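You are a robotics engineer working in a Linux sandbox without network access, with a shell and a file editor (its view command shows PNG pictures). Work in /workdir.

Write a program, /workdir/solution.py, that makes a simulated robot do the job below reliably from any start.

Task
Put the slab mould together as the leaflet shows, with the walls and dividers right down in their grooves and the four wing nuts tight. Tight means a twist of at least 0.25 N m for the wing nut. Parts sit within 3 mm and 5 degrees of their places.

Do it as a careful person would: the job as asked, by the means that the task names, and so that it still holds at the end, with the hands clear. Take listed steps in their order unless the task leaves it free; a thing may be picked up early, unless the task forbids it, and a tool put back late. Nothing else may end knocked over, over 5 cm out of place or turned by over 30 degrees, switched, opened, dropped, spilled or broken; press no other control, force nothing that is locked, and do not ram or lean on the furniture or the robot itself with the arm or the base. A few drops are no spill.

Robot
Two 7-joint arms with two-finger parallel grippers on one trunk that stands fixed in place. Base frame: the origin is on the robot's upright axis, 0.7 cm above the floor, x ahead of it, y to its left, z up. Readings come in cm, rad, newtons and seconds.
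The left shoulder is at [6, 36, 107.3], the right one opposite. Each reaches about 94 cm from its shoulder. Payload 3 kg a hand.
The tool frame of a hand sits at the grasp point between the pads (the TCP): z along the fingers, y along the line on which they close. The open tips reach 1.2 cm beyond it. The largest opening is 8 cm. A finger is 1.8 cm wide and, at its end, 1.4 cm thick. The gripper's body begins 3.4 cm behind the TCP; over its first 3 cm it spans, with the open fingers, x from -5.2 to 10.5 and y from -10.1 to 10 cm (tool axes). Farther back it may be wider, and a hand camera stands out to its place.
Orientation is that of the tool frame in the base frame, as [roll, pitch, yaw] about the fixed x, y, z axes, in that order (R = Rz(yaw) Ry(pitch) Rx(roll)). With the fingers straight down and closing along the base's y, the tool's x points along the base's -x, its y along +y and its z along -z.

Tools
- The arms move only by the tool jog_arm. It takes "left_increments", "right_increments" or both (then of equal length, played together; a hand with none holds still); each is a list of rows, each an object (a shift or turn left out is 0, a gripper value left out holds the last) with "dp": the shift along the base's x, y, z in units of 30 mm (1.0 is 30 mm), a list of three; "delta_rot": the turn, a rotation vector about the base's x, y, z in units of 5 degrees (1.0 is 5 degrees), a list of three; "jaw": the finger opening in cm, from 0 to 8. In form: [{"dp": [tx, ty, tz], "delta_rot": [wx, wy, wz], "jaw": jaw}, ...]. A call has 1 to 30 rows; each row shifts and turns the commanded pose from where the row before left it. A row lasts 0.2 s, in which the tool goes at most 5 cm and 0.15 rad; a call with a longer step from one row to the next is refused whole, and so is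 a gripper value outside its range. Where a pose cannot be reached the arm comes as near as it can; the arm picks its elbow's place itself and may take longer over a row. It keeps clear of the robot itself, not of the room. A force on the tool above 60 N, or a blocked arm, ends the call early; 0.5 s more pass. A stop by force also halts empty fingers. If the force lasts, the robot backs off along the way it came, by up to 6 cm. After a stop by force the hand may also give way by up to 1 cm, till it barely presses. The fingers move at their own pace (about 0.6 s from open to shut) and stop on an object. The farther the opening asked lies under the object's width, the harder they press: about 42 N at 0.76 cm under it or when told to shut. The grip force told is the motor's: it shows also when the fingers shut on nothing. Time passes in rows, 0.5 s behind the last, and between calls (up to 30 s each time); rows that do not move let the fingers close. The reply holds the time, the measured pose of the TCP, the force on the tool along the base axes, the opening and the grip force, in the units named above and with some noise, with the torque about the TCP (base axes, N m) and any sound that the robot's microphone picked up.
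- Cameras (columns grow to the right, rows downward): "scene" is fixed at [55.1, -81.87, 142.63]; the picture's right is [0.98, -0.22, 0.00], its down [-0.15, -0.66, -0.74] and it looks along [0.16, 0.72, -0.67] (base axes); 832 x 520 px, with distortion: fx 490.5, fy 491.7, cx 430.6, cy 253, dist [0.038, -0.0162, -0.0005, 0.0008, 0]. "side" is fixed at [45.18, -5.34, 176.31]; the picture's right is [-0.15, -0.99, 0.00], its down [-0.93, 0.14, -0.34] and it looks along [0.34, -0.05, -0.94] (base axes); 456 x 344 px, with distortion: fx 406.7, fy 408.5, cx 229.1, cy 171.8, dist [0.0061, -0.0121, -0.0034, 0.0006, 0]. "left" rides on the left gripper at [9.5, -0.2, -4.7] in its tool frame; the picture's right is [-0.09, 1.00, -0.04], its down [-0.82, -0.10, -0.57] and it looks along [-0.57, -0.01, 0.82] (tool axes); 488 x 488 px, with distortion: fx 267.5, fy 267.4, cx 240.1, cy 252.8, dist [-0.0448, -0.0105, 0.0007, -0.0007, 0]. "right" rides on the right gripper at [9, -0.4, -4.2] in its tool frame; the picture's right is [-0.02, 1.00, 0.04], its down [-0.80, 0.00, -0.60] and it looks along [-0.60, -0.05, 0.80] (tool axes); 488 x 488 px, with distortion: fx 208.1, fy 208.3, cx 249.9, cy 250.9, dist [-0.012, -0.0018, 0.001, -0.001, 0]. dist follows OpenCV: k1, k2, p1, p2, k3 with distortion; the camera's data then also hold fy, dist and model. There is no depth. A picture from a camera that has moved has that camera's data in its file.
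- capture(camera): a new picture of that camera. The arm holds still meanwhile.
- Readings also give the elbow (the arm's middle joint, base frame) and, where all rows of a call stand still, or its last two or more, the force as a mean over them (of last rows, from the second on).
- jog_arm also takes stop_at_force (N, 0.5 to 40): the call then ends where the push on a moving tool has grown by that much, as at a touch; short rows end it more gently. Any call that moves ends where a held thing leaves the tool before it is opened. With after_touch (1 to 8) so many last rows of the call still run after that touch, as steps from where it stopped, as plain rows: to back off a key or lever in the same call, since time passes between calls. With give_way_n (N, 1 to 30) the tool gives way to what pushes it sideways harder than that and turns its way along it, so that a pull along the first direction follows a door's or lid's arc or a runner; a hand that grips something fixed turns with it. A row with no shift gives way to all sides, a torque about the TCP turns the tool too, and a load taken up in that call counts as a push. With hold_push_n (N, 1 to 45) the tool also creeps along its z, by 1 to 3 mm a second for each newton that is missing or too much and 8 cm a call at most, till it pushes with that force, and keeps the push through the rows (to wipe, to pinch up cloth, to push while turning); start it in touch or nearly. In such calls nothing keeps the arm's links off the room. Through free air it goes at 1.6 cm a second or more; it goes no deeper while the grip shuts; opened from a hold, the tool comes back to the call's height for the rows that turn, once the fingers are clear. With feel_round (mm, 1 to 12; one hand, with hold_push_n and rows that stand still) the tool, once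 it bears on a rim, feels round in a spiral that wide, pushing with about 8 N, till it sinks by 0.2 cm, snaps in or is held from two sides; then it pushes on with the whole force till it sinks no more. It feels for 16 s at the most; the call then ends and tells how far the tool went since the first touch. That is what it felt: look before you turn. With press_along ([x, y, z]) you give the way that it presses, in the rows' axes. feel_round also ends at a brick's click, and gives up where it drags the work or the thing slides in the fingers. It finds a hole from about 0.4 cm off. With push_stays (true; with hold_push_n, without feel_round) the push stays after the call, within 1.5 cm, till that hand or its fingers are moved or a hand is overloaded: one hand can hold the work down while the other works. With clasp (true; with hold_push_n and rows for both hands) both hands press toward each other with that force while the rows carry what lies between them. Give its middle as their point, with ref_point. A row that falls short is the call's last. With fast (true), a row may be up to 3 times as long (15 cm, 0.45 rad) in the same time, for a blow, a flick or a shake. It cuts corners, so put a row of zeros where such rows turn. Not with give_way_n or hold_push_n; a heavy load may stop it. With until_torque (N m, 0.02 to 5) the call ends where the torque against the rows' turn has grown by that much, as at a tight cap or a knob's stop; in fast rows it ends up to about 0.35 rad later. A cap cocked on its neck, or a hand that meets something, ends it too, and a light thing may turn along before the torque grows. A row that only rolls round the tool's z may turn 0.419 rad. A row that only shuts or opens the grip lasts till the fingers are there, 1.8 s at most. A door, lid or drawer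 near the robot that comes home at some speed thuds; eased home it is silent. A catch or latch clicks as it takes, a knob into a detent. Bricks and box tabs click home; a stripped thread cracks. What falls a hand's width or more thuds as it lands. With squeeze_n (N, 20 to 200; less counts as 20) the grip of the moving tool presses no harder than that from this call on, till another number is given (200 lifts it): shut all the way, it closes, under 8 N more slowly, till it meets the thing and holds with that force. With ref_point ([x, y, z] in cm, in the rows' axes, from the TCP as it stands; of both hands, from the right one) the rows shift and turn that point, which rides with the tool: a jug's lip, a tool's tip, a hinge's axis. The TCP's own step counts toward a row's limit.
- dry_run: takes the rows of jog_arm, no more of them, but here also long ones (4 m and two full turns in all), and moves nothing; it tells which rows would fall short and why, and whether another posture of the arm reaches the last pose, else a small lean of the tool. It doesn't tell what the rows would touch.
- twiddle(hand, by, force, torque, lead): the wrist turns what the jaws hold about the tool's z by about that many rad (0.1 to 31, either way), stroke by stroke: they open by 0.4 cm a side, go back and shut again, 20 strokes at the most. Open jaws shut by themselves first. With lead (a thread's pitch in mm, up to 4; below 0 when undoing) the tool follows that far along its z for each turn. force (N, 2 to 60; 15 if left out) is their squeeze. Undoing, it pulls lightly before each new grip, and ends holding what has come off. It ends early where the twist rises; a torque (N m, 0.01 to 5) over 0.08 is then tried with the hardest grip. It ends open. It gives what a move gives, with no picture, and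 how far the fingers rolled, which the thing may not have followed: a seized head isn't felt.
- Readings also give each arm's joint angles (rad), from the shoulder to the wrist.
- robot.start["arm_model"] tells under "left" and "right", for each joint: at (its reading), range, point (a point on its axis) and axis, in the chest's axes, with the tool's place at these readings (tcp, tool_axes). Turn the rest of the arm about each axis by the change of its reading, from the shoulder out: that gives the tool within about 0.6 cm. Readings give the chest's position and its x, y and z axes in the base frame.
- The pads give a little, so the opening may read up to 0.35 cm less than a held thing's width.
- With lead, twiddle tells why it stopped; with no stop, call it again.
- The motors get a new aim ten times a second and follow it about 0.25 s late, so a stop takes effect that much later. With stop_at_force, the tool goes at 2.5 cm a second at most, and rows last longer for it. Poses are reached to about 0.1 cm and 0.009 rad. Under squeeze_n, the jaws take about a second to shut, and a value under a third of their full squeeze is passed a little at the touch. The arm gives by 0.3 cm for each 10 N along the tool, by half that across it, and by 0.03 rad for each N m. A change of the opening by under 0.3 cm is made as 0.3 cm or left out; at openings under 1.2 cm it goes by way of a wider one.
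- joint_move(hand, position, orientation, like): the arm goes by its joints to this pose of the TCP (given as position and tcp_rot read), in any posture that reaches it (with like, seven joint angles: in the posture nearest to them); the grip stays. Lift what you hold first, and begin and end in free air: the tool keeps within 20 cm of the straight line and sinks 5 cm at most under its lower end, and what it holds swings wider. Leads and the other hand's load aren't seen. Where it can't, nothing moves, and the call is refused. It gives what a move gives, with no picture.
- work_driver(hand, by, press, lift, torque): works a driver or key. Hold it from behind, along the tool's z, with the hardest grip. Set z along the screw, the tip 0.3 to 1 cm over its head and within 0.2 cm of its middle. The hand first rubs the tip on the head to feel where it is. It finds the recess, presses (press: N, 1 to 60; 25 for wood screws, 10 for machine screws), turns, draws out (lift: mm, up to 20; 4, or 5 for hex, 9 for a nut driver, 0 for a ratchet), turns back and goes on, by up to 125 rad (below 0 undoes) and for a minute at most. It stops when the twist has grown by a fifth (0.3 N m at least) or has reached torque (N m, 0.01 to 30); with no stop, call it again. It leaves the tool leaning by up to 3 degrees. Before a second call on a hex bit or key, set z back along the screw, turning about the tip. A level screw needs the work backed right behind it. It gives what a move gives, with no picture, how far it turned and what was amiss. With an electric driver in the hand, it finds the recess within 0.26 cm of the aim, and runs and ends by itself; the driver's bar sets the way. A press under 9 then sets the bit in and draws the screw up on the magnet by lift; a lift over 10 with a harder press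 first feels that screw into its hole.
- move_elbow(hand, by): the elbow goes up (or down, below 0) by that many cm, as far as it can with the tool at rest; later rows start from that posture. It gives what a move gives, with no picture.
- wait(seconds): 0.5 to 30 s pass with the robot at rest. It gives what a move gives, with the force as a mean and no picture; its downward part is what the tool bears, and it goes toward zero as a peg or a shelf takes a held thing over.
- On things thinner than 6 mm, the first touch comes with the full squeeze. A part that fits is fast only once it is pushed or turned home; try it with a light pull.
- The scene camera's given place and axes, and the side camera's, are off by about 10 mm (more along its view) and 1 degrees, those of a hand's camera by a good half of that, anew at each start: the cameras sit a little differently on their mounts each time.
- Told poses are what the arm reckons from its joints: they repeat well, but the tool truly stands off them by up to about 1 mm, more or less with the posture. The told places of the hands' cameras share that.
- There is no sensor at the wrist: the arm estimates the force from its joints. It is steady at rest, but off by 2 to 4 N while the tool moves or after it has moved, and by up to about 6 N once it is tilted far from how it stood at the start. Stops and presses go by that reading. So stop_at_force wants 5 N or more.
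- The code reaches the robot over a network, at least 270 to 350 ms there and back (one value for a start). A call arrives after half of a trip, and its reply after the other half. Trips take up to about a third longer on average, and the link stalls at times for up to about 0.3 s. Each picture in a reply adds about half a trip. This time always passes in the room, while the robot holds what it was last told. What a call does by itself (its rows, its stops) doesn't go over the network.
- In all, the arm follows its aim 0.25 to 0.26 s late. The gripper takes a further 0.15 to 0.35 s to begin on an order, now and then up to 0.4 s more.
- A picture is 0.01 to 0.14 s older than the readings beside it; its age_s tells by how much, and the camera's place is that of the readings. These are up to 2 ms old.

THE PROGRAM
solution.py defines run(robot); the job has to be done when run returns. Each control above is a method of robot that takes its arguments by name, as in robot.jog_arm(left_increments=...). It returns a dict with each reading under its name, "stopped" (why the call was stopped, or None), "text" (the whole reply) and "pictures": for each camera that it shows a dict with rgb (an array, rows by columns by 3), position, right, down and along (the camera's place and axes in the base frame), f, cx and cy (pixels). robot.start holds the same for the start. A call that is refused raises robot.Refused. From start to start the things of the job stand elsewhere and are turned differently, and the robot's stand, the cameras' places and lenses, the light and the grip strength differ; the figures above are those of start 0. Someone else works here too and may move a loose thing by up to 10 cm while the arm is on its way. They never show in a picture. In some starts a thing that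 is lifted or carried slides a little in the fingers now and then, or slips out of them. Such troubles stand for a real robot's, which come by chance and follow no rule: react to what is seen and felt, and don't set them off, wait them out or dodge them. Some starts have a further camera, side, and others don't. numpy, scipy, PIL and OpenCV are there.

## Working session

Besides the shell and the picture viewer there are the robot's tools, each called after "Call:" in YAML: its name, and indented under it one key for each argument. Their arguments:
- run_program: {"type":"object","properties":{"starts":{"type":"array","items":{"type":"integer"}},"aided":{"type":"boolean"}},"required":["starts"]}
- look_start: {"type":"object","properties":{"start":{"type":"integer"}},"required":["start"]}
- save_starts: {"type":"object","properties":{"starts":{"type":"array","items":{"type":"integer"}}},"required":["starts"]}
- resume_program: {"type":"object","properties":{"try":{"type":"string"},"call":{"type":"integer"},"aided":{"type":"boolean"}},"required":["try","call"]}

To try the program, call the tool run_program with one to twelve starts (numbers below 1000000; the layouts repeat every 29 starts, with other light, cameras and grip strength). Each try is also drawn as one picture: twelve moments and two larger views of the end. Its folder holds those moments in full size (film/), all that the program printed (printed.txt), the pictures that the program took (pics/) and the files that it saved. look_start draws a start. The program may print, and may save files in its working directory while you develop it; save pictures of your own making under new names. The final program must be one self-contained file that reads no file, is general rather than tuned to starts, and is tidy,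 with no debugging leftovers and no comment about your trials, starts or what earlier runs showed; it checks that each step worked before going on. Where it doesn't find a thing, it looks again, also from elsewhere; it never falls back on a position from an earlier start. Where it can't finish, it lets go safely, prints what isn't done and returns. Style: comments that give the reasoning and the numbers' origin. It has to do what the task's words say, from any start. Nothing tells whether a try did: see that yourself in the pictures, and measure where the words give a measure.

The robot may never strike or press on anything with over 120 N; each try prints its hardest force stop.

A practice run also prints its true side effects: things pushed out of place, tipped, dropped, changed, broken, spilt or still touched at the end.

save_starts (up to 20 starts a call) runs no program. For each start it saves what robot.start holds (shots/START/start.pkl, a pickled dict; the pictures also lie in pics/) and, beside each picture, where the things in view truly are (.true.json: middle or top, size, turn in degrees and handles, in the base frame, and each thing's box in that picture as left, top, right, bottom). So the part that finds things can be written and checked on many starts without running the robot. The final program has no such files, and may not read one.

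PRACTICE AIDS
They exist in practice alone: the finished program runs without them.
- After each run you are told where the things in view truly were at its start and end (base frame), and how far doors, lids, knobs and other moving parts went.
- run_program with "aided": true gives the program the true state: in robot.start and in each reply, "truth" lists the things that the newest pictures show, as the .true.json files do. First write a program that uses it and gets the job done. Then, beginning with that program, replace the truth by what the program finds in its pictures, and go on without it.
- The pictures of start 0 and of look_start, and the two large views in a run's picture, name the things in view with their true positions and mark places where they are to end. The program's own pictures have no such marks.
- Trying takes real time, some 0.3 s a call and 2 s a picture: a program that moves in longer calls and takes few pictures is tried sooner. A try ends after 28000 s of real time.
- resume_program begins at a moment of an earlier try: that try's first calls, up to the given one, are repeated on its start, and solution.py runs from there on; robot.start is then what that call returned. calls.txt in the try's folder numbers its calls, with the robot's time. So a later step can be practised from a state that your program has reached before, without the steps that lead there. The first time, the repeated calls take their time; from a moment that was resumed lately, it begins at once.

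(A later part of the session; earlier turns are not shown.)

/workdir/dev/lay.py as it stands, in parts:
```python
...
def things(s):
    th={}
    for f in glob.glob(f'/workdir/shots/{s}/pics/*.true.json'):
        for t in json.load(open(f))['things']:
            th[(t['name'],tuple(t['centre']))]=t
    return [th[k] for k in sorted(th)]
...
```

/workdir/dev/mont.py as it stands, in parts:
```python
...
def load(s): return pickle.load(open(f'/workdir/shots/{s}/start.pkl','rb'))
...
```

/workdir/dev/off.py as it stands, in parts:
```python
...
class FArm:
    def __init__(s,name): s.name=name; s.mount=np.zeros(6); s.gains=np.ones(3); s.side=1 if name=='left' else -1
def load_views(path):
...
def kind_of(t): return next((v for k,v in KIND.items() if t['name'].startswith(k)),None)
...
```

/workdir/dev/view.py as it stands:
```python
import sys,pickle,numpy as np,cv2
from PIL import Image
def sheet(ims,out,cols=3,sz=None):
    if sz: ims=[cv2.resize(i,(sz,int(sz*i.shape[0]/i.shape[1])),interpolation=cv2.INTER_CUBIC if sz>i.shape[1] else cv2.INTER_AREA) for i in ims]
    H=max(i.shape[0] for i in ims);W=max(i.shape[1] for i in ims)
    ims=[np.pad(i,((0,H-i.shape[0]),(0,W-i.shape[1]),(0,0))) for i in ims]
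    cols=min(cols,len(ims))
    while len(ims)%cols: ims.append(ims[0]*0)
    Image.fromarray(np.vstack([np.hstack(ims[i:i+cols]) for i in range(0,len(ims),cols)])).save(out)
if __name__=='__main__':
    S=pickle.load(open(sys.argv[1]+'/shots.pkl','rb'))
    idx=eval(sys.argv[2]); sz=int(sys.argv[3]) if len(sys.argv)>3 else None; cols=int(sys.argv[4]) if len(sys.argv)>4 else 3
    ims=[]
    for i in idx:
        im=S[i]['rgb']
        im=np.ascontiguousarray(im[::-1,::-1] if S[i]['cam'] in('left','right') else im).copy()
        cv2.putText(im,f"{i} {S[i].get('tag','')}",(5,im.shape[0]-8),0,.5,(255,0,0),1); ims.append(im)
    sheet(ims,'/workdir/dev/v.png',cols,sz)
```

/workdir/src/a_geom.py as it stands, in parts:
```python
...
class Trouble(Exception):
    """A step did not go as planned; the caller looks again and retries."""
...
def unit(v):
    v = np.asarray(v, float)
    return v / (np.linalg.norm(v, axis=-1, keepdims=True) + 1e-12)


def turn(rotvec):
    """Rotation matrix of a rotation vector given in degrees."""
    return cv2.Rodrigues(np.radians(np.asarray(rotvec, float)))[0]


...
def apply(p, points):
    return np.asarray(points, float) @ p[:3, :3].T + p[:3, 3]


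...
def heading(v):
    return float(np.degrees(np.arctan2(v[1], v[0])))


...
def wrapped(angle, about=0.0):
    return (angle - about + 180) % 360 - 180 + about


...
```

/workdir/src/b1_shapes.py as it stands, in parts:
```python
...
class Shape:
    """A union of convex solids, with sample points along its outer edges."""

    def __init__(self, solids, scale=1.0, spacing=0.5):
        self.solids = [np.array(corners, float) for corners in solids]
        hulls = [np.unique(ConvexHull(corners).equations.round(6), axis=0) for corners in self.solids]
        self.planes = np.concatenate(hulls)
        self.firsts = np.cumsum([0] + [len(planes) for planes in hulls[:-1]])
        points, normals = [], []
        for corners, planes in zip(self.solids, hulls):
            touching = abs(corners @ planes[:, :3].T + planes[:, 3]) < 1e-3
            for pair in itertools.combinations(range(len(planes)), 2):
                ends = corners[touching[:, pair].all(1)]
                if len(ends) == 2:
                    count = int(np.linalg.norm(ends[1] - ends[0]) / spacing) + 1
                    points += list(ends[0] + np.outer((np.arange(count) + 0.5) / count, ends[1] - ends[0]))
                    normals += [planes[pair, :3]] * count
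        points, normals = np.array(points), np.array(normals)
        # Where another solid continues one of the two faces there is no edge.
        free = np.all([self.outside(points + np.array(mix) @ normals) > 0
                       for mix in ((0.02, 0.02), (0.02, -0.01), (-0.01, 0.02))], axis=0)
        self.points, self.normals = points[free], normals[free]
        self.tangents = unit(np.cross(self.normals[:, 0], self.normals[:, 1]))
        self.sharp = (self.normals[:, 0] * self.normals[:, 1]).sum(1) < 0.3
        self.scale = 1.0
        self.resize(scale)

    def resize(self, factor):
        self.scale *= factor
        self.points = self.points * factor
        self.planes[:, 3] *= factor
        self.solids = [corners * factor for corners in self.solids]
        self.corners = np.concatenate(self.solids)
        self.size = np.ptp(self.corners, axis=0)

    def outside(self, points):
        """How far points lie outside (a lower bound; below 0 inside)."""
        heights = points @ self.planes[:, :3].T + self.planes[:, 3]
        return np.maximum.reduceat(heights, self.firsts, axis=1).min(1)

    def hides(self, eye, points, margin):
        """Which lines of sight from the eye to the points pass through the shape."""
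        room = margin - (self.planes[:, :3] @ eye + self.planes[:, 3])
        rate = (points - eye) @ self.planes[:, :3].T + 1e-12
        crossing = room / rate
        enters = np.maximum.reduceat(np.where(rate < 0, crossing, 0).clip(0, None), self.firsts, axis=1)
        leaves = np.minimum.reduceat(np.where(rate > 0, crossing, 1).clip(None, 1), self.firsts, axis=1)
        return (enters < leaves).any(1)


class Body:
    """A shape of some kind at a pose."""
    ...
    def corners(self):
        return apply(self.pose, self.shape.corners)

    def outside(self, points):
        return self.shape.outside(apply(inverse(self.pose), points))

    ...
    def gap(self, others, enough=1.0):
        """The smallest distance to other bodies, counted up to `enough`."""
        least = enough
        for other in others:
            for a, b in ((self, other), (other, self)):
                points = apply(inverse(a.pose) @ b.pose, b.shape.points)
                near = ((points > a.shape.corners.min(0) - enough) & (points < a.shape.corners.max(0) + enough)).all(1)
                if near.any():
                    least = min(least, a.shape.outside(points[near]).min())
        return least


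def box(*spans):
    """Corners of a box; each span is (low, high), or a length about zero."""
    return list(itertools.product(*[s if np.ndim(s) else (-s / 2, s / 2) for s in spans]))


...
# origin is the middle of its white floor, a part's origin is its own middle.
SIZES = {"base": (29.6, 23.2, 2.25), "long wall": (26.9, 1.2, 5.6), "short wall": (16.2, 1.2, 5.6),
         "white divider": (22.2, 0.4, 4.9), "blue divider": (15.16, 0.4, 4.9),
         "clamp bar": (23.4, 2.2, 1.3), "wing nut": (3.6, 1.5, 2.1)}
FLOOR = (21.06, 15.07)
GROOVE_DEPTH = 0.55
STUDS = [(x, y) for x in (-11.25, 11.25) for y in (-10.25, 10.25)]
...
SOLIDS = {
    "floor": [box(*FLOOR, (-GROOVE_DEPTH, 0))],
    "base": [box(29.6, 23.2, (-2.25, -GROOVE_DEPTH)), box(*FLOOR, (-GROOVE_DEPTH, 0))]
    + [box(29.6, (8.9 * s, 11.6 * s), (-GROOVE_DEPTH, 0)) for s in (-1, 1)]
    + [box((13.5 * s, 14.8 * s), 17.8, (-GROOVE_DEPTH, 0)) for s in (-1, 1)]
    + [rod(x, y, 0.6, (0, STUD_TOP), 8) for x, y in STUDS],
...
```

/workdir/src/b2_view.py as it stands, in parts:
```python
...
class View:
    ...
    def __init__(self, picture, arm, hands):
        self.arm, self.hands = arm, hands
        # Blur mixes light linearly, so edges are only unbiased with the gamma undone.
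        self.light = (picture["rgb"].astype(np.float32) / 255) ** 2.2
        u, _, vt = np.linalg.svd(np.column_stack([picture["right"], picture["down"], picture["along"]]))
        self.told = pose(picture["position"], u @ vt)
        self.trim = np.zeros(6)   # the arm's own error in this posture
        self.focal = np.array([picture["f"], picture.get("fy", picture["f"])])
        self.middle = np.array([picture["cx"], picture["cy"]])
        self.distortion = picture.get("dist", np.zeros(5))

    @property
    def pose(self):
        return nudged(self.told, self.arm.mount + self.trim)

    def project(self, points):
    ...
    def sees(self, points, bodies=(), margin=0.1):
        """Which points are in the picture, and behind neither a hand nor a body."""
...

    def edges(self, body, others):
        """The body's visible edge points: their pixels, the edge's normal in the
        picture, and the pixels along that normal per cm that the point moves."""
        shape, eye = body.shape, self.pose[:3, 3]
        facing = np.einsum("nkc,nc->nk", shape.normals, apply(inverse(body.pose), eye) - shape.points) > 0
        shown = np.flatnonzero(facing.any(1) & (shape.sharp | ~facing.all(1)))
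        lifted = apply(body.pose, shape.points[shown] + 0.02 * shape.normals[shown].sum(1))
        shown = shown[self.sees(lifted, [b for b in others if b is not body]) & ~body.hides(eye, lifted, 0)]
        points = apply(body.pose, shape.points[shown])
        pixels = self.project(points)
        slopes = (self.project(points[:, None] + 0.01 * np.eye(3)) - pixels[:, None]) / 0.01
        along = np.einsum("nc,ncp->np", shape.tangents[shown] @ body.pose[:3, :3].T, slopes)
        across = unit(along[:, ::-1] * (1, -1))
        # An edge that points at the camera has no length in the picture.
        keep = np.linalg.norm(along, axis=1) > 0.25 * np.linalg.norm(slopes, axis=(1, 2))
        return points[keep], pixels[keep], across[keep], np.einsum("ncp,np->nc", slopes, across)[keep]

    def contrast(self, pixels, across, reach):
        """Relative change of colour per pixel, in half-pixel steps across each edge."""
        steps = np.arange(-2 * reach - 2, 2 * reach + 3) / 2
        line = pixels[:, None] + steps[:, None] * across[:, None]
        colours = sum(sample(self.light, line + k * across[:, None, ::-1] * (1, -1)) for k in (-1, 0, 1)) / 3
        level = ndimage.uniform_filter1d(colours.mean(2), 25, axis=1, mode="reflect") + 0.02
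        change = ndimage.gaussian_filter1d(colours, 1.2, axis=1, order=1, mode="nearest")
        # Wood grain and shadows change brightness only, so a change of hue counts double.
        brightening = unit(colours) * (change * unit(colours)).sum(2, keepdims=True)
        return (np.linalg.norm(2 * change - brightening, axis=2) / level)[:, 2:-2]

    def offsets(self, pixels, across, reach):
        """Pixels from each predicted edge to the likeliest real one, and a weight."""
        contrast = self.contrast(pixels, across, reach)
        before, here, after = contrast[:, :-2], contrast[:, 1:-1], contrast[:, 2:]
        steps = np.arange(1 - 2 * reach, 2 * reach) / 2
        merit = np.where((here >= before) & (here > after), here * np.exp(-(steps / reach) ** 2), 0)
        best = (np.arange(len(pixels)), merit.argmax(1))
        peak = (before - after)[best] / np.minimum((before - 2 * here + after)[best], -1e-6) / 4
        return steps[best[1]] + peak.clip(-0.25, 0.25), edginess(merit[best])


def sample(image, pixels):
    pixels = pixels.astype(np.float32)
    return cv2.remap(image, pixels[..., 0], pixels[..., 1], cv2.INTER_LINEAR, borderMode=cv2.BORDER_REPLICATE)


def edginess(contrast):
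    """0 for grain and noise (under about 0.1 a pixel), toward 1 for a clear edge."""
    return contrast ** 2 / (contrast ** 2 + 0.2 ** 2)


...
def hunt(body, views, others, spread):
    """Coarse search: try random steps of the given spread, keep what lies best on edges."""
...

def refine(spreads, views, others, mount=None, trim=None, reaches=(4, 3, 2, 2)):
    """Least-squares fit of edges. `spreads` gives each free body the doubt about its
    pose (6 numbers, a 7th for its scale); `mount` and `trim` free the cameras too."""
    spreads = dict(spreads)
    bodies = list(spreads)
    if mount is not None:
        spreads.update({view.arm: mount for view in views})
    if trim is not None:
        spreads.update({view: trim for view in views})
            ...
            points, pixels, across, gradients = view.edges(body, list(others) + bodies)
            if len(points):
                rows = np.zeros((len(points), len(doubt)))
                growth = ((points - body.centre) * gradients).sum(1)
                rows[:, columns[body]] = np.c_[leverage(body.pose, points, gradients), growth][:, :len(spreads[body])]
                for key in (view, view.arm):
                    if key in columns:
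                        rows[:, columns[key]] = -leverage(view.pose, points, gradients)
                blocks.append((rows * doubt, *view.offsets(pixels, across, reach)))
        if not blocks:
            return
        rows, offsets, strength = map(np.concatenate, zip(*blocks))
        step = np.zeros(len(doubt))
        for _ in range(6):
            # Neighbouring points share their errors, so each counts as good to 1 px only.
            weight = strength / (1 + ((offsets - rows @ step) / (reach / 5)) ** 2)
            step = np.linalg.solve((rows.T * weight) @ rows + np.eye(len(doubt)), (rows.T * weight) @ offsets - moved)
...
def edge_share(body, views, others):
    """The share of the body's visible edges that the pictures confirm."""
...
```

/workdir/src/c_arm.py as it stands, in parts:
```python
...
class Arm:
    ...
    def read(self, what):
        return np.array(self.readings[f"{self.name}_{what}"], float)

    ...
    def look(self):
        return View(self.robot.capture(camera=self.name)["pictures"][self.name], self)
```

View /workdir/dev/v.png

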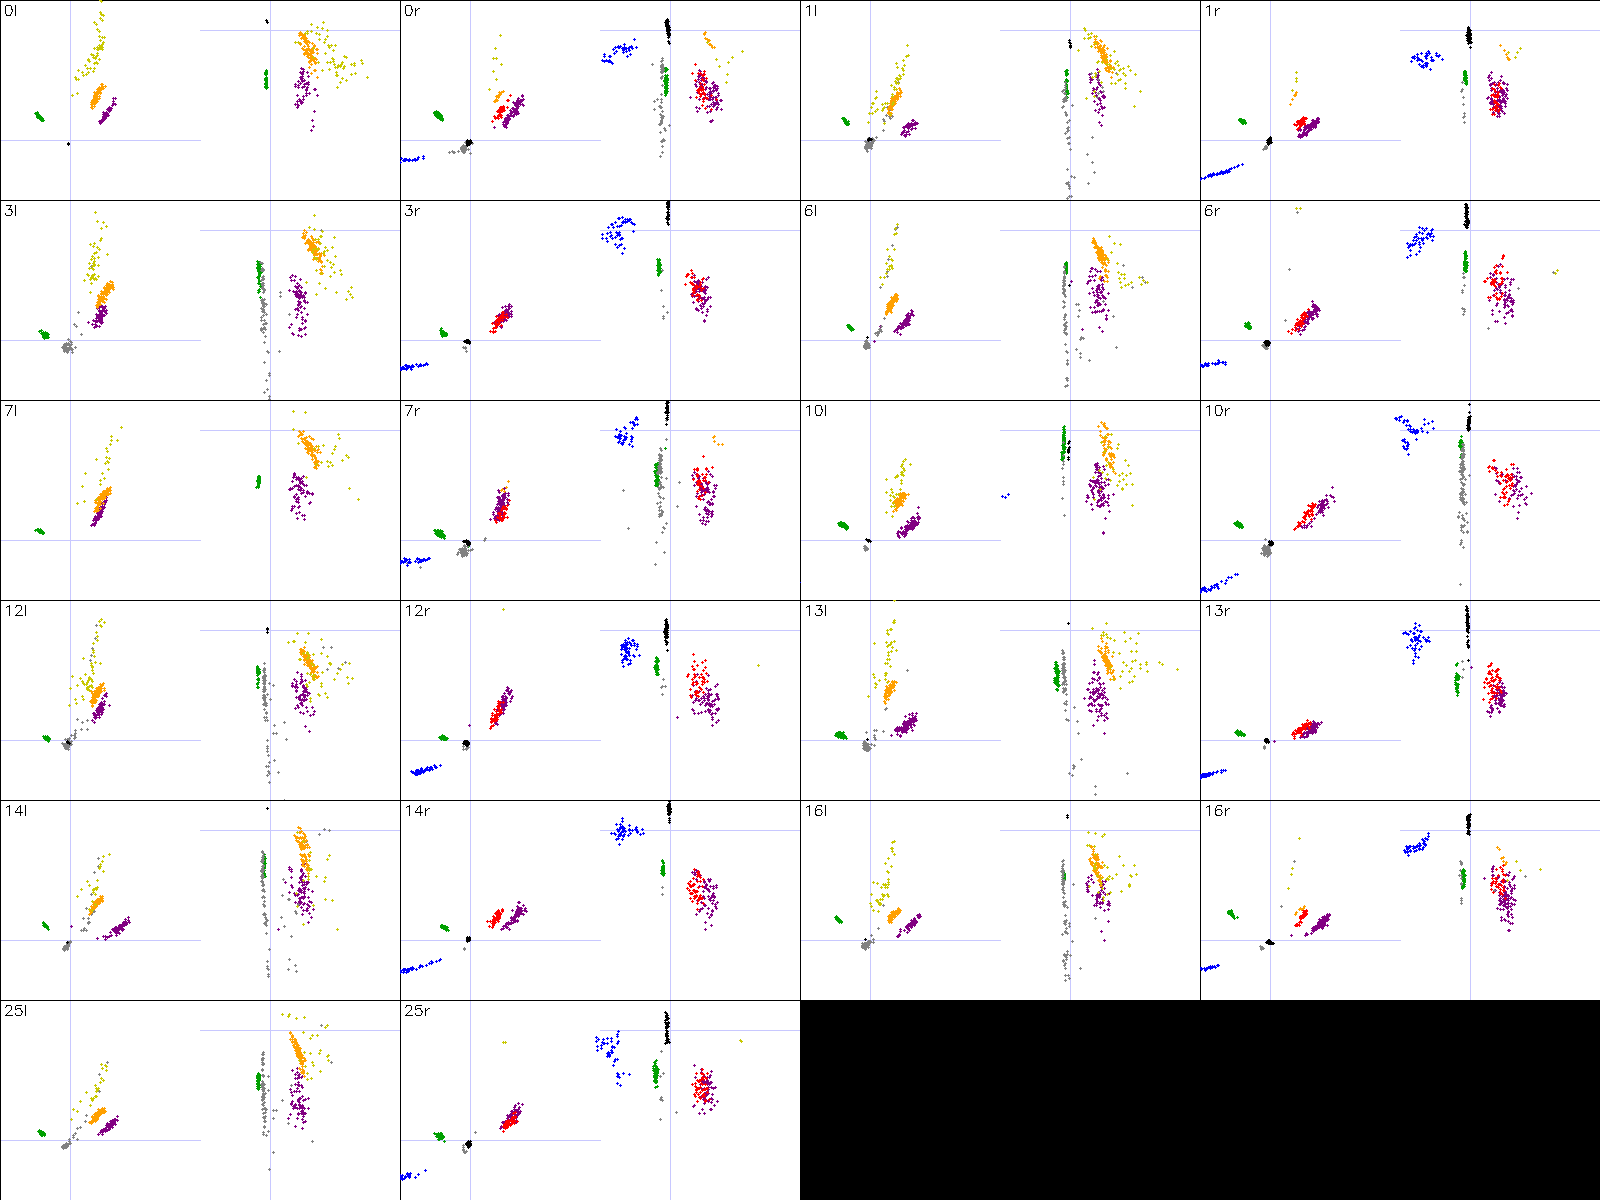

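```bash
cd /workdir && python3 - <<'E'
import re
p='src/b1_shapes.py'; s=open(p).read()
s=s.replace('''        self.size = np.ptp(self.corners, axis=0)
''','''        self.low, self.high = self.corners.min(0), self.corners.max(0)
        self.size = self.high - self.low
''')
s=s.replace('''        room = margin - (self.planes[:, :3] @ eye + self.planes[:, 3])
        rate = (points - eye) @ self.planes[:, :3].T + 1e-12
        crossing = room / rate
        enters = np.maximum.reduceat(np.where(rate < 0, crossing, 0).clip(0, None), self.firsts, axis=1)
        leaves = np.minimum.reduceat(np.where(rate > 0, crossing, 1).clip(None, 1), self.firsts, axis=1)
        return (enters < leaves).any(1)
''','''        rays = (points - eye).T + 1e-9
        a, b = (self.low - margin - eye)[:, None] / rays, (self.high + margin - eye)[:, None] / rays
        hidden = np.minimum(a, b).max(0, initial=0) < np.maximum(a, b).min(0, initial=1)
        if hidden.any():   # only lines through the bounding box need the full test
            rate = rays.T[hidden] @ self.planes[:, :3].T + 1e-12
            crossing = (margin - self.planes[:, :3] @ eye - self.planes[:, 3]) / rate
            enters = np.maximum.reduceat(np.where(rate < 0, crossing, 0), self.firsts, axis=1).clip(0, None)
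            leaves = np.minimum.reduceat(np.where(rate > 0, crossing, 1), self.firsts, axis=1).clip(None, 1)
            hidden[hidden] = (enters < leaves).any(1)
        return hidden
''')
s=s.replace("((points > a.shape.corners.min(0) - enough) & (points < a.shape.corners.max(0) + enough))","((points > a.shape.low - enough) & (points < a.shape.high + enough))")
s=s.replace('''FLOOR = (21.06, 15.07)
GROOVE_DEPTH = 0.55''','''FLOOR = box(21.08, 15.09, (0, 0)) + box(21.14, 15.15, (-0.6, -0.03))
GROOVE_DEPTH = 0.6''')
s=s.replace('''    "floor": [box(*FLOOR, (-GROOVE_DEPTH, 0))],
    "base": [box(29.6, 23.2, (-2.25, -GROOVE_DEPTH)), box(*FLOOR, (-GROOVE_DEPTH, 0))]
    + [box(29.6, (8.9 * s, 11.6 * s), (-GROOVE_DEPTH, 0)) for s in (-1, 1)]
    + [box((13.5 * s, 14.8 * s), 17.8, (-GROOVE_DEPTH, 0)) for s in (-1, 1)]''','''    "floor": [FLOOR],
    "base": [box(29.5, 23.1, (-2.25, -GROOVE_DEPTH)), FLOOR]
    + [box(29.5, (8.92 * s, 11.55 * s), (-GROOVE_DEPTH, -0.04)) for s in (-1, 1)]
    + [box((13.54 * s, 14.75 * s), 17.84, (-GROOVE_DEPTH, -0.04)) for s in (-1, 1)]''')
s=s.replace("self.solids = [np.array(corners, float) for corners in solids]","self.solids = [np.unique(np.array(corners, float), axis=0) for corners in solids]")
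s=s.replace('''        self.points, self.normals = points[free], normals[free]
        self.tangents = unit(np.cross(self.normals[:, 0], self.normals[:, 1]))
        self.sharp = (self.normals[:, 0] * self.normals[:, 1]).sum(1) < 0.3
''','''        free &= points[:, 2] > above
        self.points, self.normals = points[free], normals[free]
        self.tangents = unit(np.cross(self.normals[:, 0], self.normals[:, 1]))
        # A blunt edge shows only where it is part of the outline.
        self.sharp = (self.normals[:, 0] * self.normals[:, 1]).sum(1) < 0.3
''').replace("scale=1.0, spacing=0.5):","scale=1.0, spacing=0.5, above=-np.inf):")
open(p,'w').write(s)
p='src/b2_view.py'; s=open(p).read()
s=s.replace('''    def edges(self, body, others):''','''    def likeness(self, material):
        """A picture of how much each pixel looks like the material, from 0 to 1.

        Colours are log ratios against the base's white floor. Wood and brass have
        red over blue by 0.3 or more, the grey boards by -0.1, blue plastic by -0.6
        or less; the table has green over red by 0.2. Light comes from above, so
        weighing by brightness sets top faces off from side faces.
        """
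        if material not in self.materials:
            red, green, blue = np.moveaxis(np.log(self.light / self.arm.white + 0.01) / 2.2, 2, 0)
            bright = np.exp(np.maximum(red, blue)).clip(0, 1.2)
            warm, cold = ramp(red - blue, 0.05, 0.3), ramp(blue - red, 0.3, 0.55)
            tint = np.maximum(abs(red - green), abs(red - blue))
            self.materials[material] = np.float32({
                "pale wood": warm * bright, "dark wood": warm, "blue": cold * bright,
                "white": ramp(tint, 0.2, 0.1) * ramp(bright, 0.45, 1.1),
                "brass": warm * ramp(2 * green - red - blue, -0.02, 0.12),
                "table": ramp(green - red, 0.07, 0.13) * ramp(green - blue, -0.09, -0.04),
                "floor": ramp(np.exp(blue), 0.3, 0.75) - ramp(red - green, 0.1, 0.25)}[material])
        return self.materials[material]

    def edges(self, body, others):''')
s=s.replace('''        self.distortion = picture.get("dist", np.zeros(5))
''','''        self.distortion = picture.get("dist", np.zeros(5))
        self.materials = {}
''')
s=s.replace('''def edginess(''','''def ramp(values, zero, one):
    return np.clip((values - zero) / (one - zero), 0, 1)


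def edginess(''')
s=s.replace('''        level = ndimage.uniform_filter1d(colours.mean(2), 25, axis=1, mode="reflect") + 0.02
''','''        level = ndimage.uniform_filter1d(colours.mean(2), 25, axis=1, mode="reflect") + dark
''').replace("def contrast(self, pixels, across, reach):","def contrast(self, pixels, across, reach, dark=0.02):")
s=s.replace("def offsets(self, pixels, across, reach):","def offsets(self, pixels, across, reach, dark=0.02):").replace("contrast = self.contrast(pixels, across, reach)\n","contrast = self.contrast(pixels, across, reach, dark)\n")
s=s.replace("reaches=(4, 3, 2, 2)):","reaches=(4, 3, 2, 2), dark=0.02):").replace("*view.offsets(pixels, across, reach)))","*view.offsets(pixels, across, reach, dark)))")
s=s.replace('''in half-pixel steps across each edge."""''','''in half-pixel steps across each edge.
        Edges between colours dimmer than `dark` count for little."""''')
open(p,'w').write(s)
E
sed -i 's/s.gains=np.ones(3)/s.white=np.full(3,.6)/' dev/off.py
cat > src/b3_search.py <<'E'


# --------------------------------------------------------------------------
# Finding things
# --------------------------------------------------------------------------

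MATERIALS = {"long wall": "pale wood", "short wall": "pale wood", "white divider": "white",
             "blue divider": "blue", "clamp bar": "dark wood", "wing nut": "brass"}


class Grid:
    """A level raster onto which pictures are laid. Only what lies at the raster's
    height falls on the same cells in every picture."""

    def __init__(self, middle, half, cell):
        self.cell = cell
        self.axes = [np.arange(m - h, m + h, cell) for m, h in zip(middle, np.broadcast_to(half, 2))]

    def points(self, height):
        return np.stack(np.broadcast_arrays(self.axes[0][:, None], self.axes[1], height), -1)

    def layers(self, views, material, height, bodies=(), steep=0.5):
        """Each view's likeness on the raster; NaN where it is hidden or seen too flat."""
        points = self.points(height)
        skip = max(1, round(0.75 / self.cell))
        sparse = points[skip // 2::skip, skip // 2::skip]
        layers = [np.full(points.shape[:2], np.nan, np.float32)]
        for view in views:
            seen = unit(view.pose[:3, 3] - sparse)[..., 2] > steep
            seen[seen] = view.sees(sparse[seen], bodies, 0.3)
            seen = np.pad(seen, (0, 1)).repeat(skip, 0).repeat(skip, 1)[:len(points), :points.shape[1]]
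            if seen.any():
                window = ndimage.find_objects(seen.astype(int))[0]
                layer = layers[0].copy()
                layer[window] = sample(view.likeness(material), view.project(points[window]))
                layers.append(np.where(seen, layer, np.nan))
        return np.array(layers)

    def agreed(self, layers, share, least=2):
        """The value that all but this share of the views reach; 0 where too few look."""
        count = np.isfinite(layers).sum(0)
        rank = np.rint(share * (count - 1)).astype(int).clip(0)
        return np.where(count >= least, np.take_along_axis(np.sort(layers, axis=0), rank[None], 0)[0], 0)

    def rectangles(self, image, length, width, flank, step=2):
        """Places where a rectangle stands out from all four flanks, best first,
        as (merit, x, y, yaw)."""
        rows, columns = np.nonzero(image > 0.2)
        if len(rows) * self.cell ** 2 < 0.3 * length * width:
            return []
        middle = np.array([rows.min() + rows.max(), columns.min() + columns.max()]) / 2
        half = int(np.hypot(np.ptp(rows), np.ptp(columns)) / 2 + 4 / self.cell)
        long, wide, band = (2 * int(size / self.cell / 2) + 1 for size in (length, 0.9 * width, flank))
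        found = []
        for yaw in range(0, 180, step):
            spin = turn(yaw * Z)[:2, :2]
            to_image = np.c_[spin, middle - spin @ (half, half)]
            turned = cv2.warpAffine(np.float32(image), to_image[::-1], (2 * half, 2 * half),
                                    flags=cv2.WARP_INVERSE_MAP | cv2.INTER_LINEAR)
            merit = cv2.blur(turned, (long, wide))
            for axis, size, kernel in ((0, width, (long, band)), (1, length, (band, wide))):
                outer, away = cv2.blur(turned, kernel), round((size + flank) / 2 / self.cell) + 1
                merit -= (np.roll(outer, away, axis) + np.roll(outer, -away, axis)) / 4
            for row, column in np.argwhere((merit > 0.12) & (merit == cv2.dilate(merit, np.ones((wide + 4, long))))):
                at = to_image @ (column, row, 1) * self.cell + (self.axes[0][0], self.axes[1][0])
                found.append((float(merit[row, column]), *at, yaw))
        return sorted(found, reverse=True)

    def lookup(self, image, points):
        index = [np.rint((points[..., k] - axis[0]) / self.cell).astype(int).clip(0, len(axis) - 1)
                 for k, axis in enumerate(self.axes)]
        return image[tuple(index)]


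def colour_share(body, views, others):
    """How well the body's upper edges show its material, in the worst sixth of its length."""
    inset = body.shape.points - 0.15 * body.shape.normals.sum(1)
    upward = (body.shape.normals @ body.pose[2, :3]).max(1) > 0.6
    points = apply(body.pose, inset[upward]) + 0.15 * Z
    sixth = ((inset[upward, 0] / body.shape.size[0] + 0.5) * 6).astype(int)
    hits, counts = np.zeros(6), np.zeros(6)
    for view in views:
        seen = view.sees(points, [b for b in others if b is not body], 0)
        if seen.any():
            likeness = sample(view.likeness(MATERIALS[body.kind]), view.project(points[seen])[None])[0]
            hits += np.bincount(sixth[seen], likeness > 0.25, 6)
            counts += np.bincount(sixth[seen], minlength=6)
    return (hits / counts.clip(1))[counts > 4].min() if (counts > 4).sum() > 2 else 0.0


def find_floor(views, heights):
    """The base's white floor, roughly: a bright rectangle in a frame of red wood."""
    grid, found = Grid((75, 0), (35, 55), 0.75), []
    for height in heights:
        image = grid.agreed(grid.layers(views, "floor", height, steep=0.35), 0.5, least=1)
        found += [(*place, height) for place in grid.rectangles(image, 20.7, 14.8, 2.5, step=5)[:1]]
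    merit, x, y, yaw, height = max(found, default=(0,) * 5)
    if merit < 0.7:
        raise Trouble("the base is not in view")
    return pose((x, y, height), turn(yaw * Z))


def calibrate(views, rough):
    """Fit one camera's mount, and the floor's place and size, to the floor's outline.

    The mounts sit up to 1.5 cm and 1 degree off their told places, far more than
    the grooves forgive. The base lies flat, so its tilt is not left free.
    """
    floor = Body("floor", Shape(SOLIDS["floor"], 0.98, above=-0.05), rough)
    free, mount = {floor: (2, 2, 2, 0, 0, 5, 0.04)}, (0.5, 0.5, 0.8, 0.5, 0.5, 0.5)
    refine(free, views, [], mount, reaches=(40, 25, 15, 8, 5), dark=1.0)
    refine(free, views, [], mount, ARM_ERROR, reaches=(3, 2, 2))
    if edge_share(floor, views, []) < 0.85:
        raise Trouble("the pictures of the base do not agree")
    patch = apply(floor.pose, Grid((0, 0), (8, 5), 1.0).points(0).reshape(-1, 3))
    views[0].arm.white = np.median(np.concatenate(
        [sample(view.light, view.project(patch)[None])[0][view.sees(patch)] for view in views]), axis=0)
    for view in views:
        view.materials.clear()
    return floor


ARM_ERROR = (0.02, 0.02, 0.02, 0.05, 0.05, 0.05)
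E
cat > /tmp/t.py <<'E'
exec(open('/workdir/dev/off.py').read())
out={}
for s in (0,1,3,4,6,7,10,12,13,14,16,25):
    V,arms=load_views(f'runs/010_start{s}')
    B=[t for t in things(s) if kind_of(t)=='base'][0]; c=[*B['centre'][:2],B['foot_top_z'][0]]
    t=time.time()
    T=find_floor([V[2],V[13]],np.arange(62,90,2.))
    print(s,T[:3,3]-c,wrapped(2*(heading(T[:3,0])-B['yaw']))/2,'%.1fs'%(time.time()-t))
    for h in arms:
        vs=[v for v in V if v.arm.name==h][2:8]
        try: b=calibrate(vs,T)
        except Trouble as e: print(e); continue
        print('  ',h[0],b.centre-c,'s %.4f %.4f'%(b.shape.scale,B['size'][0]/29.6),arms[h].mount,end=' ')
        b=calibrate([v for v in V if v.arm.name==h],b.pose); print(b.centre-c,'%.4f'%b.shape.scale)
        out[s,h]=(arms[h].mount.copy(),b.pose,b.shape.scale,arms[h].white)
pickle.dump(out,open('/tmp/cal.pkl','wb'))
E
python3 /tmp/t.py
```

```text
0 [0.547 0.512 0.7  ] 0.0 0.4s
   l [ 0.008 -0.025  2.213] s 0.9804 0.9797 [-0.578 -0.34  -0.704 -0.333 -0.434  0.076] [-0.012 -0.03   2.34 ] 0.9788
   r [ 0.016 -0.051  2.358] s 0.9783 0.9797 [-0.21   0.328  0.181  0.09  -0.033 -0.021] [ 0.019 -0.063  2.278] 0.9802
1 [0.225 0.65  1.3  ] 0.0 0.4s
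   l [0.105 0.022 2.167] s 0.9377 0.9392 [-0.387  0.163 -0.086  0.347 -0.328 -0.086] [0.1   0.018 2.121] 0.9377
   r [-0.015  0.006  2.298] s 0.9337 0.9392 [-0.256  0.85   0.788  0.163 -0.357  0.467] [-0.002  0.003  2.23 ] 0.9365
3 [-0.13   0.025  2.5  ] 0.0 0.4s
   l [-0.117 -0.01   2.347] s 0.9862 0.9831 [-0.495  0.485 -0.089 -0.533  0.415 -0.133] [-0.125  0.002  2.263] 0.9822
   r [-0.087 -0.059  2.472] s 0.9750 0.9831 [-0.022  0.546  1.506  0.149  0.488 -0.271] [-0.069 -0.083  2.208] 0.9805
4 [ 0.459  0.264 -0.9  ] 1.0 0.4s
   l [0.154 0.149 2.084] s 0.9480 0.9527 [ 0.177  0.634 -1.022 -0.285 -0.052 -0.032] [0.147 0.123 1.983] 0.9514
   r [0.106 0.002 2.19 ] s 0.9520 0.9527 [ 0.188  0.421  1.381 -0.034  0.127  0.574] [0.109 0.008 2.189] 0.9503
6 [ 0.09  -0.675  0.7  ] 0.0 0.4s
   l [ 0.02  -0.149  2.351] s 0.9596 0.9628 [ 0.189  0.202 -0.367 -0.112 -0.311  0.307] [ 0.025 -0.143  2.319] 0.9616
   r [-0.016 -0.04   2.155] s 0.9619 0.9628 [ 0.204  0.056 -0.457 -0.288  0.15   0.068] [-0.016 -0.049  2.168] 0.9591
7 [-0.926  0.523  1.9  ] 2.0 0.4s
   l [0.094 0.067 2.294] s 1.0294 1.0304 [-0.345  0.139 -0.716  0.284 -0.224  0.198] [0.08  0.063 2.349] 1.0273
   r [-0.001 -0.089  2.286] s 1.0321 1.0304 [ 0.236  0.255 -0.245 -0.437 -0.023  1.004] [-0.011 -0.082  2.305] 1.0305
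10 [0.298 0.156 0.8  ] 0.0 0.4s
   l [ 0.033 -0.17   2.479] s 0.9931 0.9932 [-0.042  0.285 -0.664  0.105  0.238  0.1  ] [ 0.051 -0.136  2.413] 0.9923
   r [0.013 0.05  2.282] s 0.9857 0.9932 [-0.371 -0.022 -0.765 -0.125 -0.032 -0.501] [0.032 0.05  2.287] 0.9887
12 [ 0.736 -0.037  0.2  ] 0.0 0.4s
   l [-0.049 -0.001  2.149] s 0.9228 0.9257 [-0.717  0.138  0.15  -0.455  0.121  0.186] [-0.048 -0.005  2.147] 0.9242
   r [ 0.101 -0.038  2.068] s 0.9237 0.9257 [ 0.063 -0.059  0.075 -0.063 -0.095  0.296] [ 0.096 -0.033  2.084] 0.9267
13 [ 1.257  0.561 -0.1  ] -2.0 0.4s
   l [ 0.076 -0.049  2.183] s 0.9443 0.9459 [-0.603 -0.236 -0.264 -0.431  0.518  0.035] [ 0.066 -0.056  2.128] 0.9436
   r [ 0.096 -0.071  2.111] s 0.9426 0.9459 [-0.219  0.236  0.212 -0.133  0.36   0.116] [ 0.092 -0.063  2.132] 0.9422
14 [-0.01  -0.447  1.9  ] 4.0 0.4s
   l [-0.106 -0.06   2.119] s 0.9690 0.9696 [ 0.334  0.208 -0.087  0.261  0.229  0.199] [-0.104 -0.054  2.156] 0.9681
   r [-0.012  0.037  2.24 ] s 0.9631 0.9696 [ 0.297  0.476  1.165  0.589  0.    -0.619] [0.    0.032 2.196] 0.9658
16 [ 0.442 -0.775  0.9  ] 2.0 0.4s
   l [0.029 0.118 2.153] s 0.9605 0.9628 [ 0.185  0.38   0.674  0.221  0.542 -0.307] [0.026 0.116 2.139] 0.9616
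   r [-0.008  0.001  2.19 ] s 0.9627 0.9628 [0.059 0.289 0.071 0.158 0.456 0.949] [-0.003 -0.     2.238] 0.9620
25 [-0.586 -0.278  2.8  ] 1.0 0.4s
   l [ 0.012 -0.042  2.141] s 1.0163 1.0135 [-0.283 -0.196 -0.914  0.502  0.589  0.255] [-0.    -0.043  2.351] 1.0107
   r [ 0.049 -0.071  2.621] s 1.0052 1.0135 [ 0.216  0.511 -0.202 -0.097  0.302 -0.355] [ 0.064 -0.065  2.385] 1.0084
```

```bash
cd /workdir && sed -i 's/FLOOR = box(21.08, 15.09, (0, 0)) + box(21.14, 15.15, (-0.6, -0.03))/FLOOR = box(21.04, 15.06, (0, 0)) + box(21.1, 15.12, (-0.6, -0.03))/' src/b1_shapes.py && python3 - <<'E'
p='/workdir/src/b3_search.py'; s=open(p).read()
s=s.replace('''

ARM_ERROR = (0.02, 0.02, 0.02, 0.05, 0.05, 0.05)
''','''

def look_alikes(body):
    """The poses with the same outline: grooves on the other face, slots the other way up."""
    flips = {"long wall": Z, "short wall": Z, "white divider": X, "blue divider": X}
    return [body] + ([body.at(body.pose @ pose(rotation=turn(180 * flips[body.kind])))] if body.kind in flips else [])


def cut_darkness(body, views, others):
    """How much darker the pictures are in the body's grooves or slots than beside them."""
    at, beside = {"long wall": (11.25, 1.3), "short wall": (2.617, 0.9),
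                  "white divider": (3.617, 0.9), "blue divider": (2.617, 0.9)}[body.kind]
    if "wall" in body.kind:
        spots = [(0.62, z) for z in (-1, 0.5, 2)] + [(0.36, z) for z in (-2.82, 2.82)] * 3
    else:
        way = 1 if body.kind == "white divider" else -1
        spots = [(y, way * z) for y in (-0.22, 0.22) for z in (0.5, 1.2, 1.9)] + [(0, way * 2.47)] * 3
    spots = np.array([(x, y, z) for x in (-at, at) for y, z in spots])
    points = apply(body.pose, (spots[:, None] + np.outer((0, -beside, beside), X)) * body.shape.scale)
    ratios = []
    for view in views:
        seen = view.sees(points.reshape(-1, 3), [body, *others], 0).reshape(-1, 3).all(1)
        if seen.any():
            colours = np.log(sample(view.light, view.project(points[seen])) + 0.01)
            # A slot goes right through and may show something brighter behind it.
            steps = colours[:, 1:] - colours[:, :1]
            ratios += list((steps.mean(2) if "wall" in body.kind else abs(steps).max(2)).min(1))
    return sum(ratios) / (len(ratios) + 3)


def find_slab(thing, views, others, grid, supports, rolls=(0,)):
    """The best place for a wall, divider or bar that is not among `others`, or None.

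    Its upper face is searched at the height it would have on each support, standing
    (roll 0) or lying (roll 90); the edges then confirm and refine what was found.
    """
    places = []
    for support, roll in itertools.product(supports, rolls):
        length, width, height = abs(turn(roll * X) @ thing.shape.size)
        top = support + height
        image = grid.agreed(grid.layers(views, MATERIALS[thing.kind], top, others, steep=0.6), 0.15)
        for other in others:
            image[image > 0.05] *= other.outside(grid.points(top)[image > 0.05]) > 0.3
        places += [(merit, pose((x, y, top - height / 2), turn(yaw * Z) @ turn(roll * X)))
                   for merit, x, y, yaw in grid.rectangles(image, length, width, 0.7)[:4]]
    for _, place in sorted(places, key=lambda p: -p[0])[:6]:
        body = thing.at(place)
        hunt(body, views, others, (0.3, 0.1, 0.2, 1, 0.7, 1))
        refine({body: (0.3, 0.3, 0.3, 2, 2, 2)}, views, others, reaches=(3, 2, 2))
        shares = edge_share(body, views, others), colour_share(body, views, others)
        DEBUG.append((_, shares))
        if shares[0] > 0.5 and shares[1] > 0.5 and body.gap(others) > -0.15:
            if body.kind == "clamp bar":
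                return body
            DEBUG.append([cut_darkness(b, views, others) for b in look_alikes(body)])
            return max(look_alikes(body), key=lambda b: cut_darkness(b, views, others))
    return None
DEBUG=[]
''').replace('''MATERIALS = {''','''ARM_ERROR = (0.02, 0.02, 0.02, 0.05, 0.05, 0.05)   # of a told pose, between nearby postures
MATERIALS = {''')
open(p,'w').write(s)
E
cat > /tmp/t.py <<'E'
exec(open('/workdir/dev/off.py').read())
cal=pickle.load(open('/tmp/cal.pkl','rb'))
for s in eval(sys.argv[1]):
    V,arms=load_views(f'runs/010_start{s}')
    for h in arms: arms[h].mount,T,sc,arms[h].white=cal[s,h]
    known=[Body('base',Shape(SOLIDS['base'],sc),T)]; z=T[2,3]-2.28*sc
    vs=[v for v in V if v.tag=='survey']
    g=Grid((72,0),(30,68),.25)
    for kind in ('long wall','short wall','white divider','blue divider','clamp bar'):
        for i in range(2):
            t=time.time(); DEBUG.clear()
            b=find_slab(Body(kind,Shape(SOLIDS[kind],sc),None),vs,known,g,(z,z+1.4))
            if b is None: print(s,kind,'NONE',DEBUG); continue
            known.append(b)
            tt=min([x for x in things(s) if kind_of(x)==kind],key=lambda x:np.linalg.norm(x['centre']-b.centre))
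            print(s,kind[:7],(b.centre-tt['centre']).round(2),'yaw %.1f'%wrapped(heading(b.pose[:3,0])-tt['yaw'],90),np.degrees(b.pose[2,:2]).round(1),round(b.pose[2,2]),len(DEBUG),np.hstack([np.hstack(d) for d in DEBUG]).round(2),'%.1fs'%(time.time()-t))
E
python3 /tmp/t.py 1,3,14
```

```text
1 long wa [ 0.02  0.04 -0.08] yaw -0.1 [-0.2  0.1] 1 2 [ 0.53  0.65  1.    1.   -0.05] 1.0s
1 long wa [ 0.11 -0.02 -0.1 ] yaw -0.4 [-0.1 -0.2] 1 2 [ 0.47  0.64  1.    0.95 -0.08] 0.8s
1 short w [ 0.02  0.09 -0.07] yaw -0.3 [-0.1  1.2] 1 2 [ 0.57  0.51  0.96 -0.05  1.6 ] 0.8s
1 short w [ 0.09  0.02 -0.09] yaw -0.3 [0.  0.3] 1 2 [ 0.46  0.7   1.    1.71 -0.04] 0.8s
1 white divider NONE [(0.47567105293273926, (np.float64(0.1407185628742515), np.float64(0.12598425196850394))), (0.47567105293273926, (np.float64(0.13313609467455623), np.float64(0.13178294573643412))), (0.47567105293273926, (np.float64(0.13188976377952755), np.float64(0.12403100775193798))), (0.47567105293273926, (np.float64(0.13627450980392156), np.float64(0.13953488372093023))), (0.3658515512943268, (np.float64(0.12343297974927676), np.float64(0.031007751937984496))), (0.3658515512943268, (np.float64(0.13150147203140333), np.float64(0.031007751937984496)))]
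1 white divider NONE [(0.47567105293273926, (np.float64(0.1407185628742515), np.float64(0.12598425196850394))), (0.47567105293273926, (np.float64(0.13313609467455623), np.float64(0.13178294573643412))), (0.47567105293273926, (np.float64(0.13188976377952755), np.float64(0.12403100775193798))), (0.47567105293273926, (np.float64(0.13627450980392156), np.float64(0.13953488372093023))), (0.3658515512943268, (np.float64(0.12343297974927676), np.float64(0.031007751937984496))), (0.3658515512943268, (np.float64(0.13150147203140333), np.float64(0.031007751937984496)))]
1 blue di [ 0.04  0.1  -0.04] yaw 179.6 [-0.   1.5] 1 2 [0.4  0.78 0.96 0.39 0.06] 0.5s
1 blue di [ 0.02  0.07 -0.05] yaw 179.9 [0.1 0.2] 1 2 [0.35 0.89 1.   0.66 0.05] 0.5s
1 clamp b [-0.03  0.02 -0.13] yaw -0.2 [-0.2 -2. ] 1 1 [0.91 0.93 1.  ] 0.8s
1 clamp b [ 0.06 -0.03 -0.13] yaw 179.9 [0.2 3.5] 1 1 [0.87 0.93 0.88] 0.8s
3 long wa [-0.15  0.05  0.02] yaw 0.4 [ 0.2 -1.2] 1 2 [ 0.51  0.64  0.96 -0.06  1.01] 0.8s
3 long wa [-0.14 -0.2   0.01] yaw 0.3 [-0.1  2.9] 1 2 [ 0.5   0.62  0.97 -0.07  0.81] 0.8s
3 short w [-0.08 -0.02 -0.03] yaw 0.3 [-0.1  0.3] 1 2 [ 0.56  0.74  1.    1.34 -0.06] 0.8s
3 short w [-0.1   0.07 -0.03] yaw 0.4 [ 0.3 -0.6] 1 2 [ 0.46  0.71  1.   -0.02  1.3 ] 0.7s
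3 white divider NONE [(0.44909602403640747, (np.float64(0.13316582914572864), np.float64(0.4230769230769231))), (0.4409378170967102, (np.float64(0.11392405063291139), np.float64(0.13793103448275862))), (0.43579500913619995, (np.float64(0.17111650485436894), np.float64(0.09803921568627451))), (0.43288183212280273, (np.float64(0.04617117117117117), np.float64(0.6090909090909091))), (0.39207136631011963, (np.float64(0.060227272727272727), np.float64(0.46296296296296297))), (0.3814474046230316, (np.float64(0.07497243660418963), np.float64(0.4019607843137255)))]
3 white divider NONE [(0.44909602403640747, (np.float64(0.13316582914572864), np.float64(0.4230769230769231))), (0.4409378170967102, (np.float64(0.11392405063291139), np.float64(0.13793103448275862))), (0.43579500913619995, (np.float64(0.17111650485436894), np.float64(0.09803921568627451))), (0.43288183212280273, (np.float64(0.04617117117117117), np.float64(0.6090909090909091))), (0.39207136631011963, (np.float64(0.060227272727272727), np.float64(0.46296296296296297))), (0.3814474046230316, (np.float64(0.07497243660418963), np.float64(0.4019607843137255)))]
3 blue di [-0.09  0.01 -0.06] yaw 179.9 [-0.5 -0.1] 1 2 [0.49 0.72 1.   0.58 0.06] 0.5s
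3 blue di [-0.07 -0.09 -0.08] yaw 179.5 [-0.2  0.4] 1 2 [0.5  0.84 1.   0.58 0.07] 0.4s
3 clamp b [-0.07 -0.09 -0.07] yaw 180.3 [-0.2  3. ] 1 1 [0.88 0.88 0.99] 1.4s
3 clamp b [-0.08 -0.12 -0.08] yaw 179.9 [-0.4  3.6] 1 1 [0.78 0.89 0.91] 1.3s
14 long wa [-0.17 -0.05 -0.03] yaw -0.5 [ 0.1 -1.4] 1 2 [ 0.55  0.75  0.97 -0.08  1.04] 0.7s
14 long wa [-0.16 -0.16 -0.07] yaw -0.5 [ 0.1 -0.5] 1 2 [ 0.53  0.83  0.98 -0.04  0.96] 0.7s
14 short w [-0.14 -0.09 -0.06] yaw -0.3 [0. 1.] 1 2 [ 0.59  0.76  1.    1.39 -0.04] 0.6s
14 short w [-0.15 -0.13 -0.08] yaw -0.5 [ 0.1 -0.1] 1 2 [ 0.57  0.75  0.98 -0.07  1.3 ] 0.6s
14 white divider NONE [(0.46901988983154297, (np.float64(0.14348302300109528), np.float64(0.36036036036036034))), (0.46901988983154297, (np.float64(0.15265486725663716), np.float64(0.4))), (0.46901988983154297, (np.float64(0.14977973568281938), np.float64(0.41935483870967744))), (0.46901988983154297, (np.float64(0.18121546961325966), np.float64(0.43548387096774194))), (0.4029533267021179, (np.float64(0.0758082497212932), np.float64(0.2988505747126437))), (0.3989510238170624, (np.float64(0.12711022840119166), np.float64(0.29411764705882354)))]
14 white divider NONE [(0.46901988983154297, (np.float64(0.14348302300109528), np.float64(0.36036036036036034))), (0.46901988983154297, (np.float64(0.15265486725663716), np.float64(0.4))), (0.46901988983154297, (np.float64(0.14977973568281938), np.float64(0.41935483870967744))), (0.46901988983154297, (np.float64(0.18121546961325966), np.float64(0.43548387096774194))), (0.4029533267021179, (np.float64(0.0758082497212932), np.float64(0.2988505747126437))), (0.3989510238170624, (np.float64(0.12711022840119166), np.float64(0.29411764705882354)))]
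14 blue di [0.03 0.06 0.  ] yaw 180.2 [0.1 0.7] 1 2 [0.48 0.81 0.93 0.41 0.05] 0.5s
14 blue di [-0.04 -0.04 -0.  ] yaw 0.3 [-0.   0.3] 1 2 [0.3  0.88 0.97 0.45 0.07] 0.4s
14 clamp b [-0.02  0.06 -0.04] yaw 179.6 [-0.1  2. ] 1 1 [0.97 0.95 0.98] 1.2s
14 clamp b [-0.03  0.06 -0.05] yaw 179.8 [-0.1 -2.9] 1 1 [0.89 0.86 0.9 ] 1.1s
```

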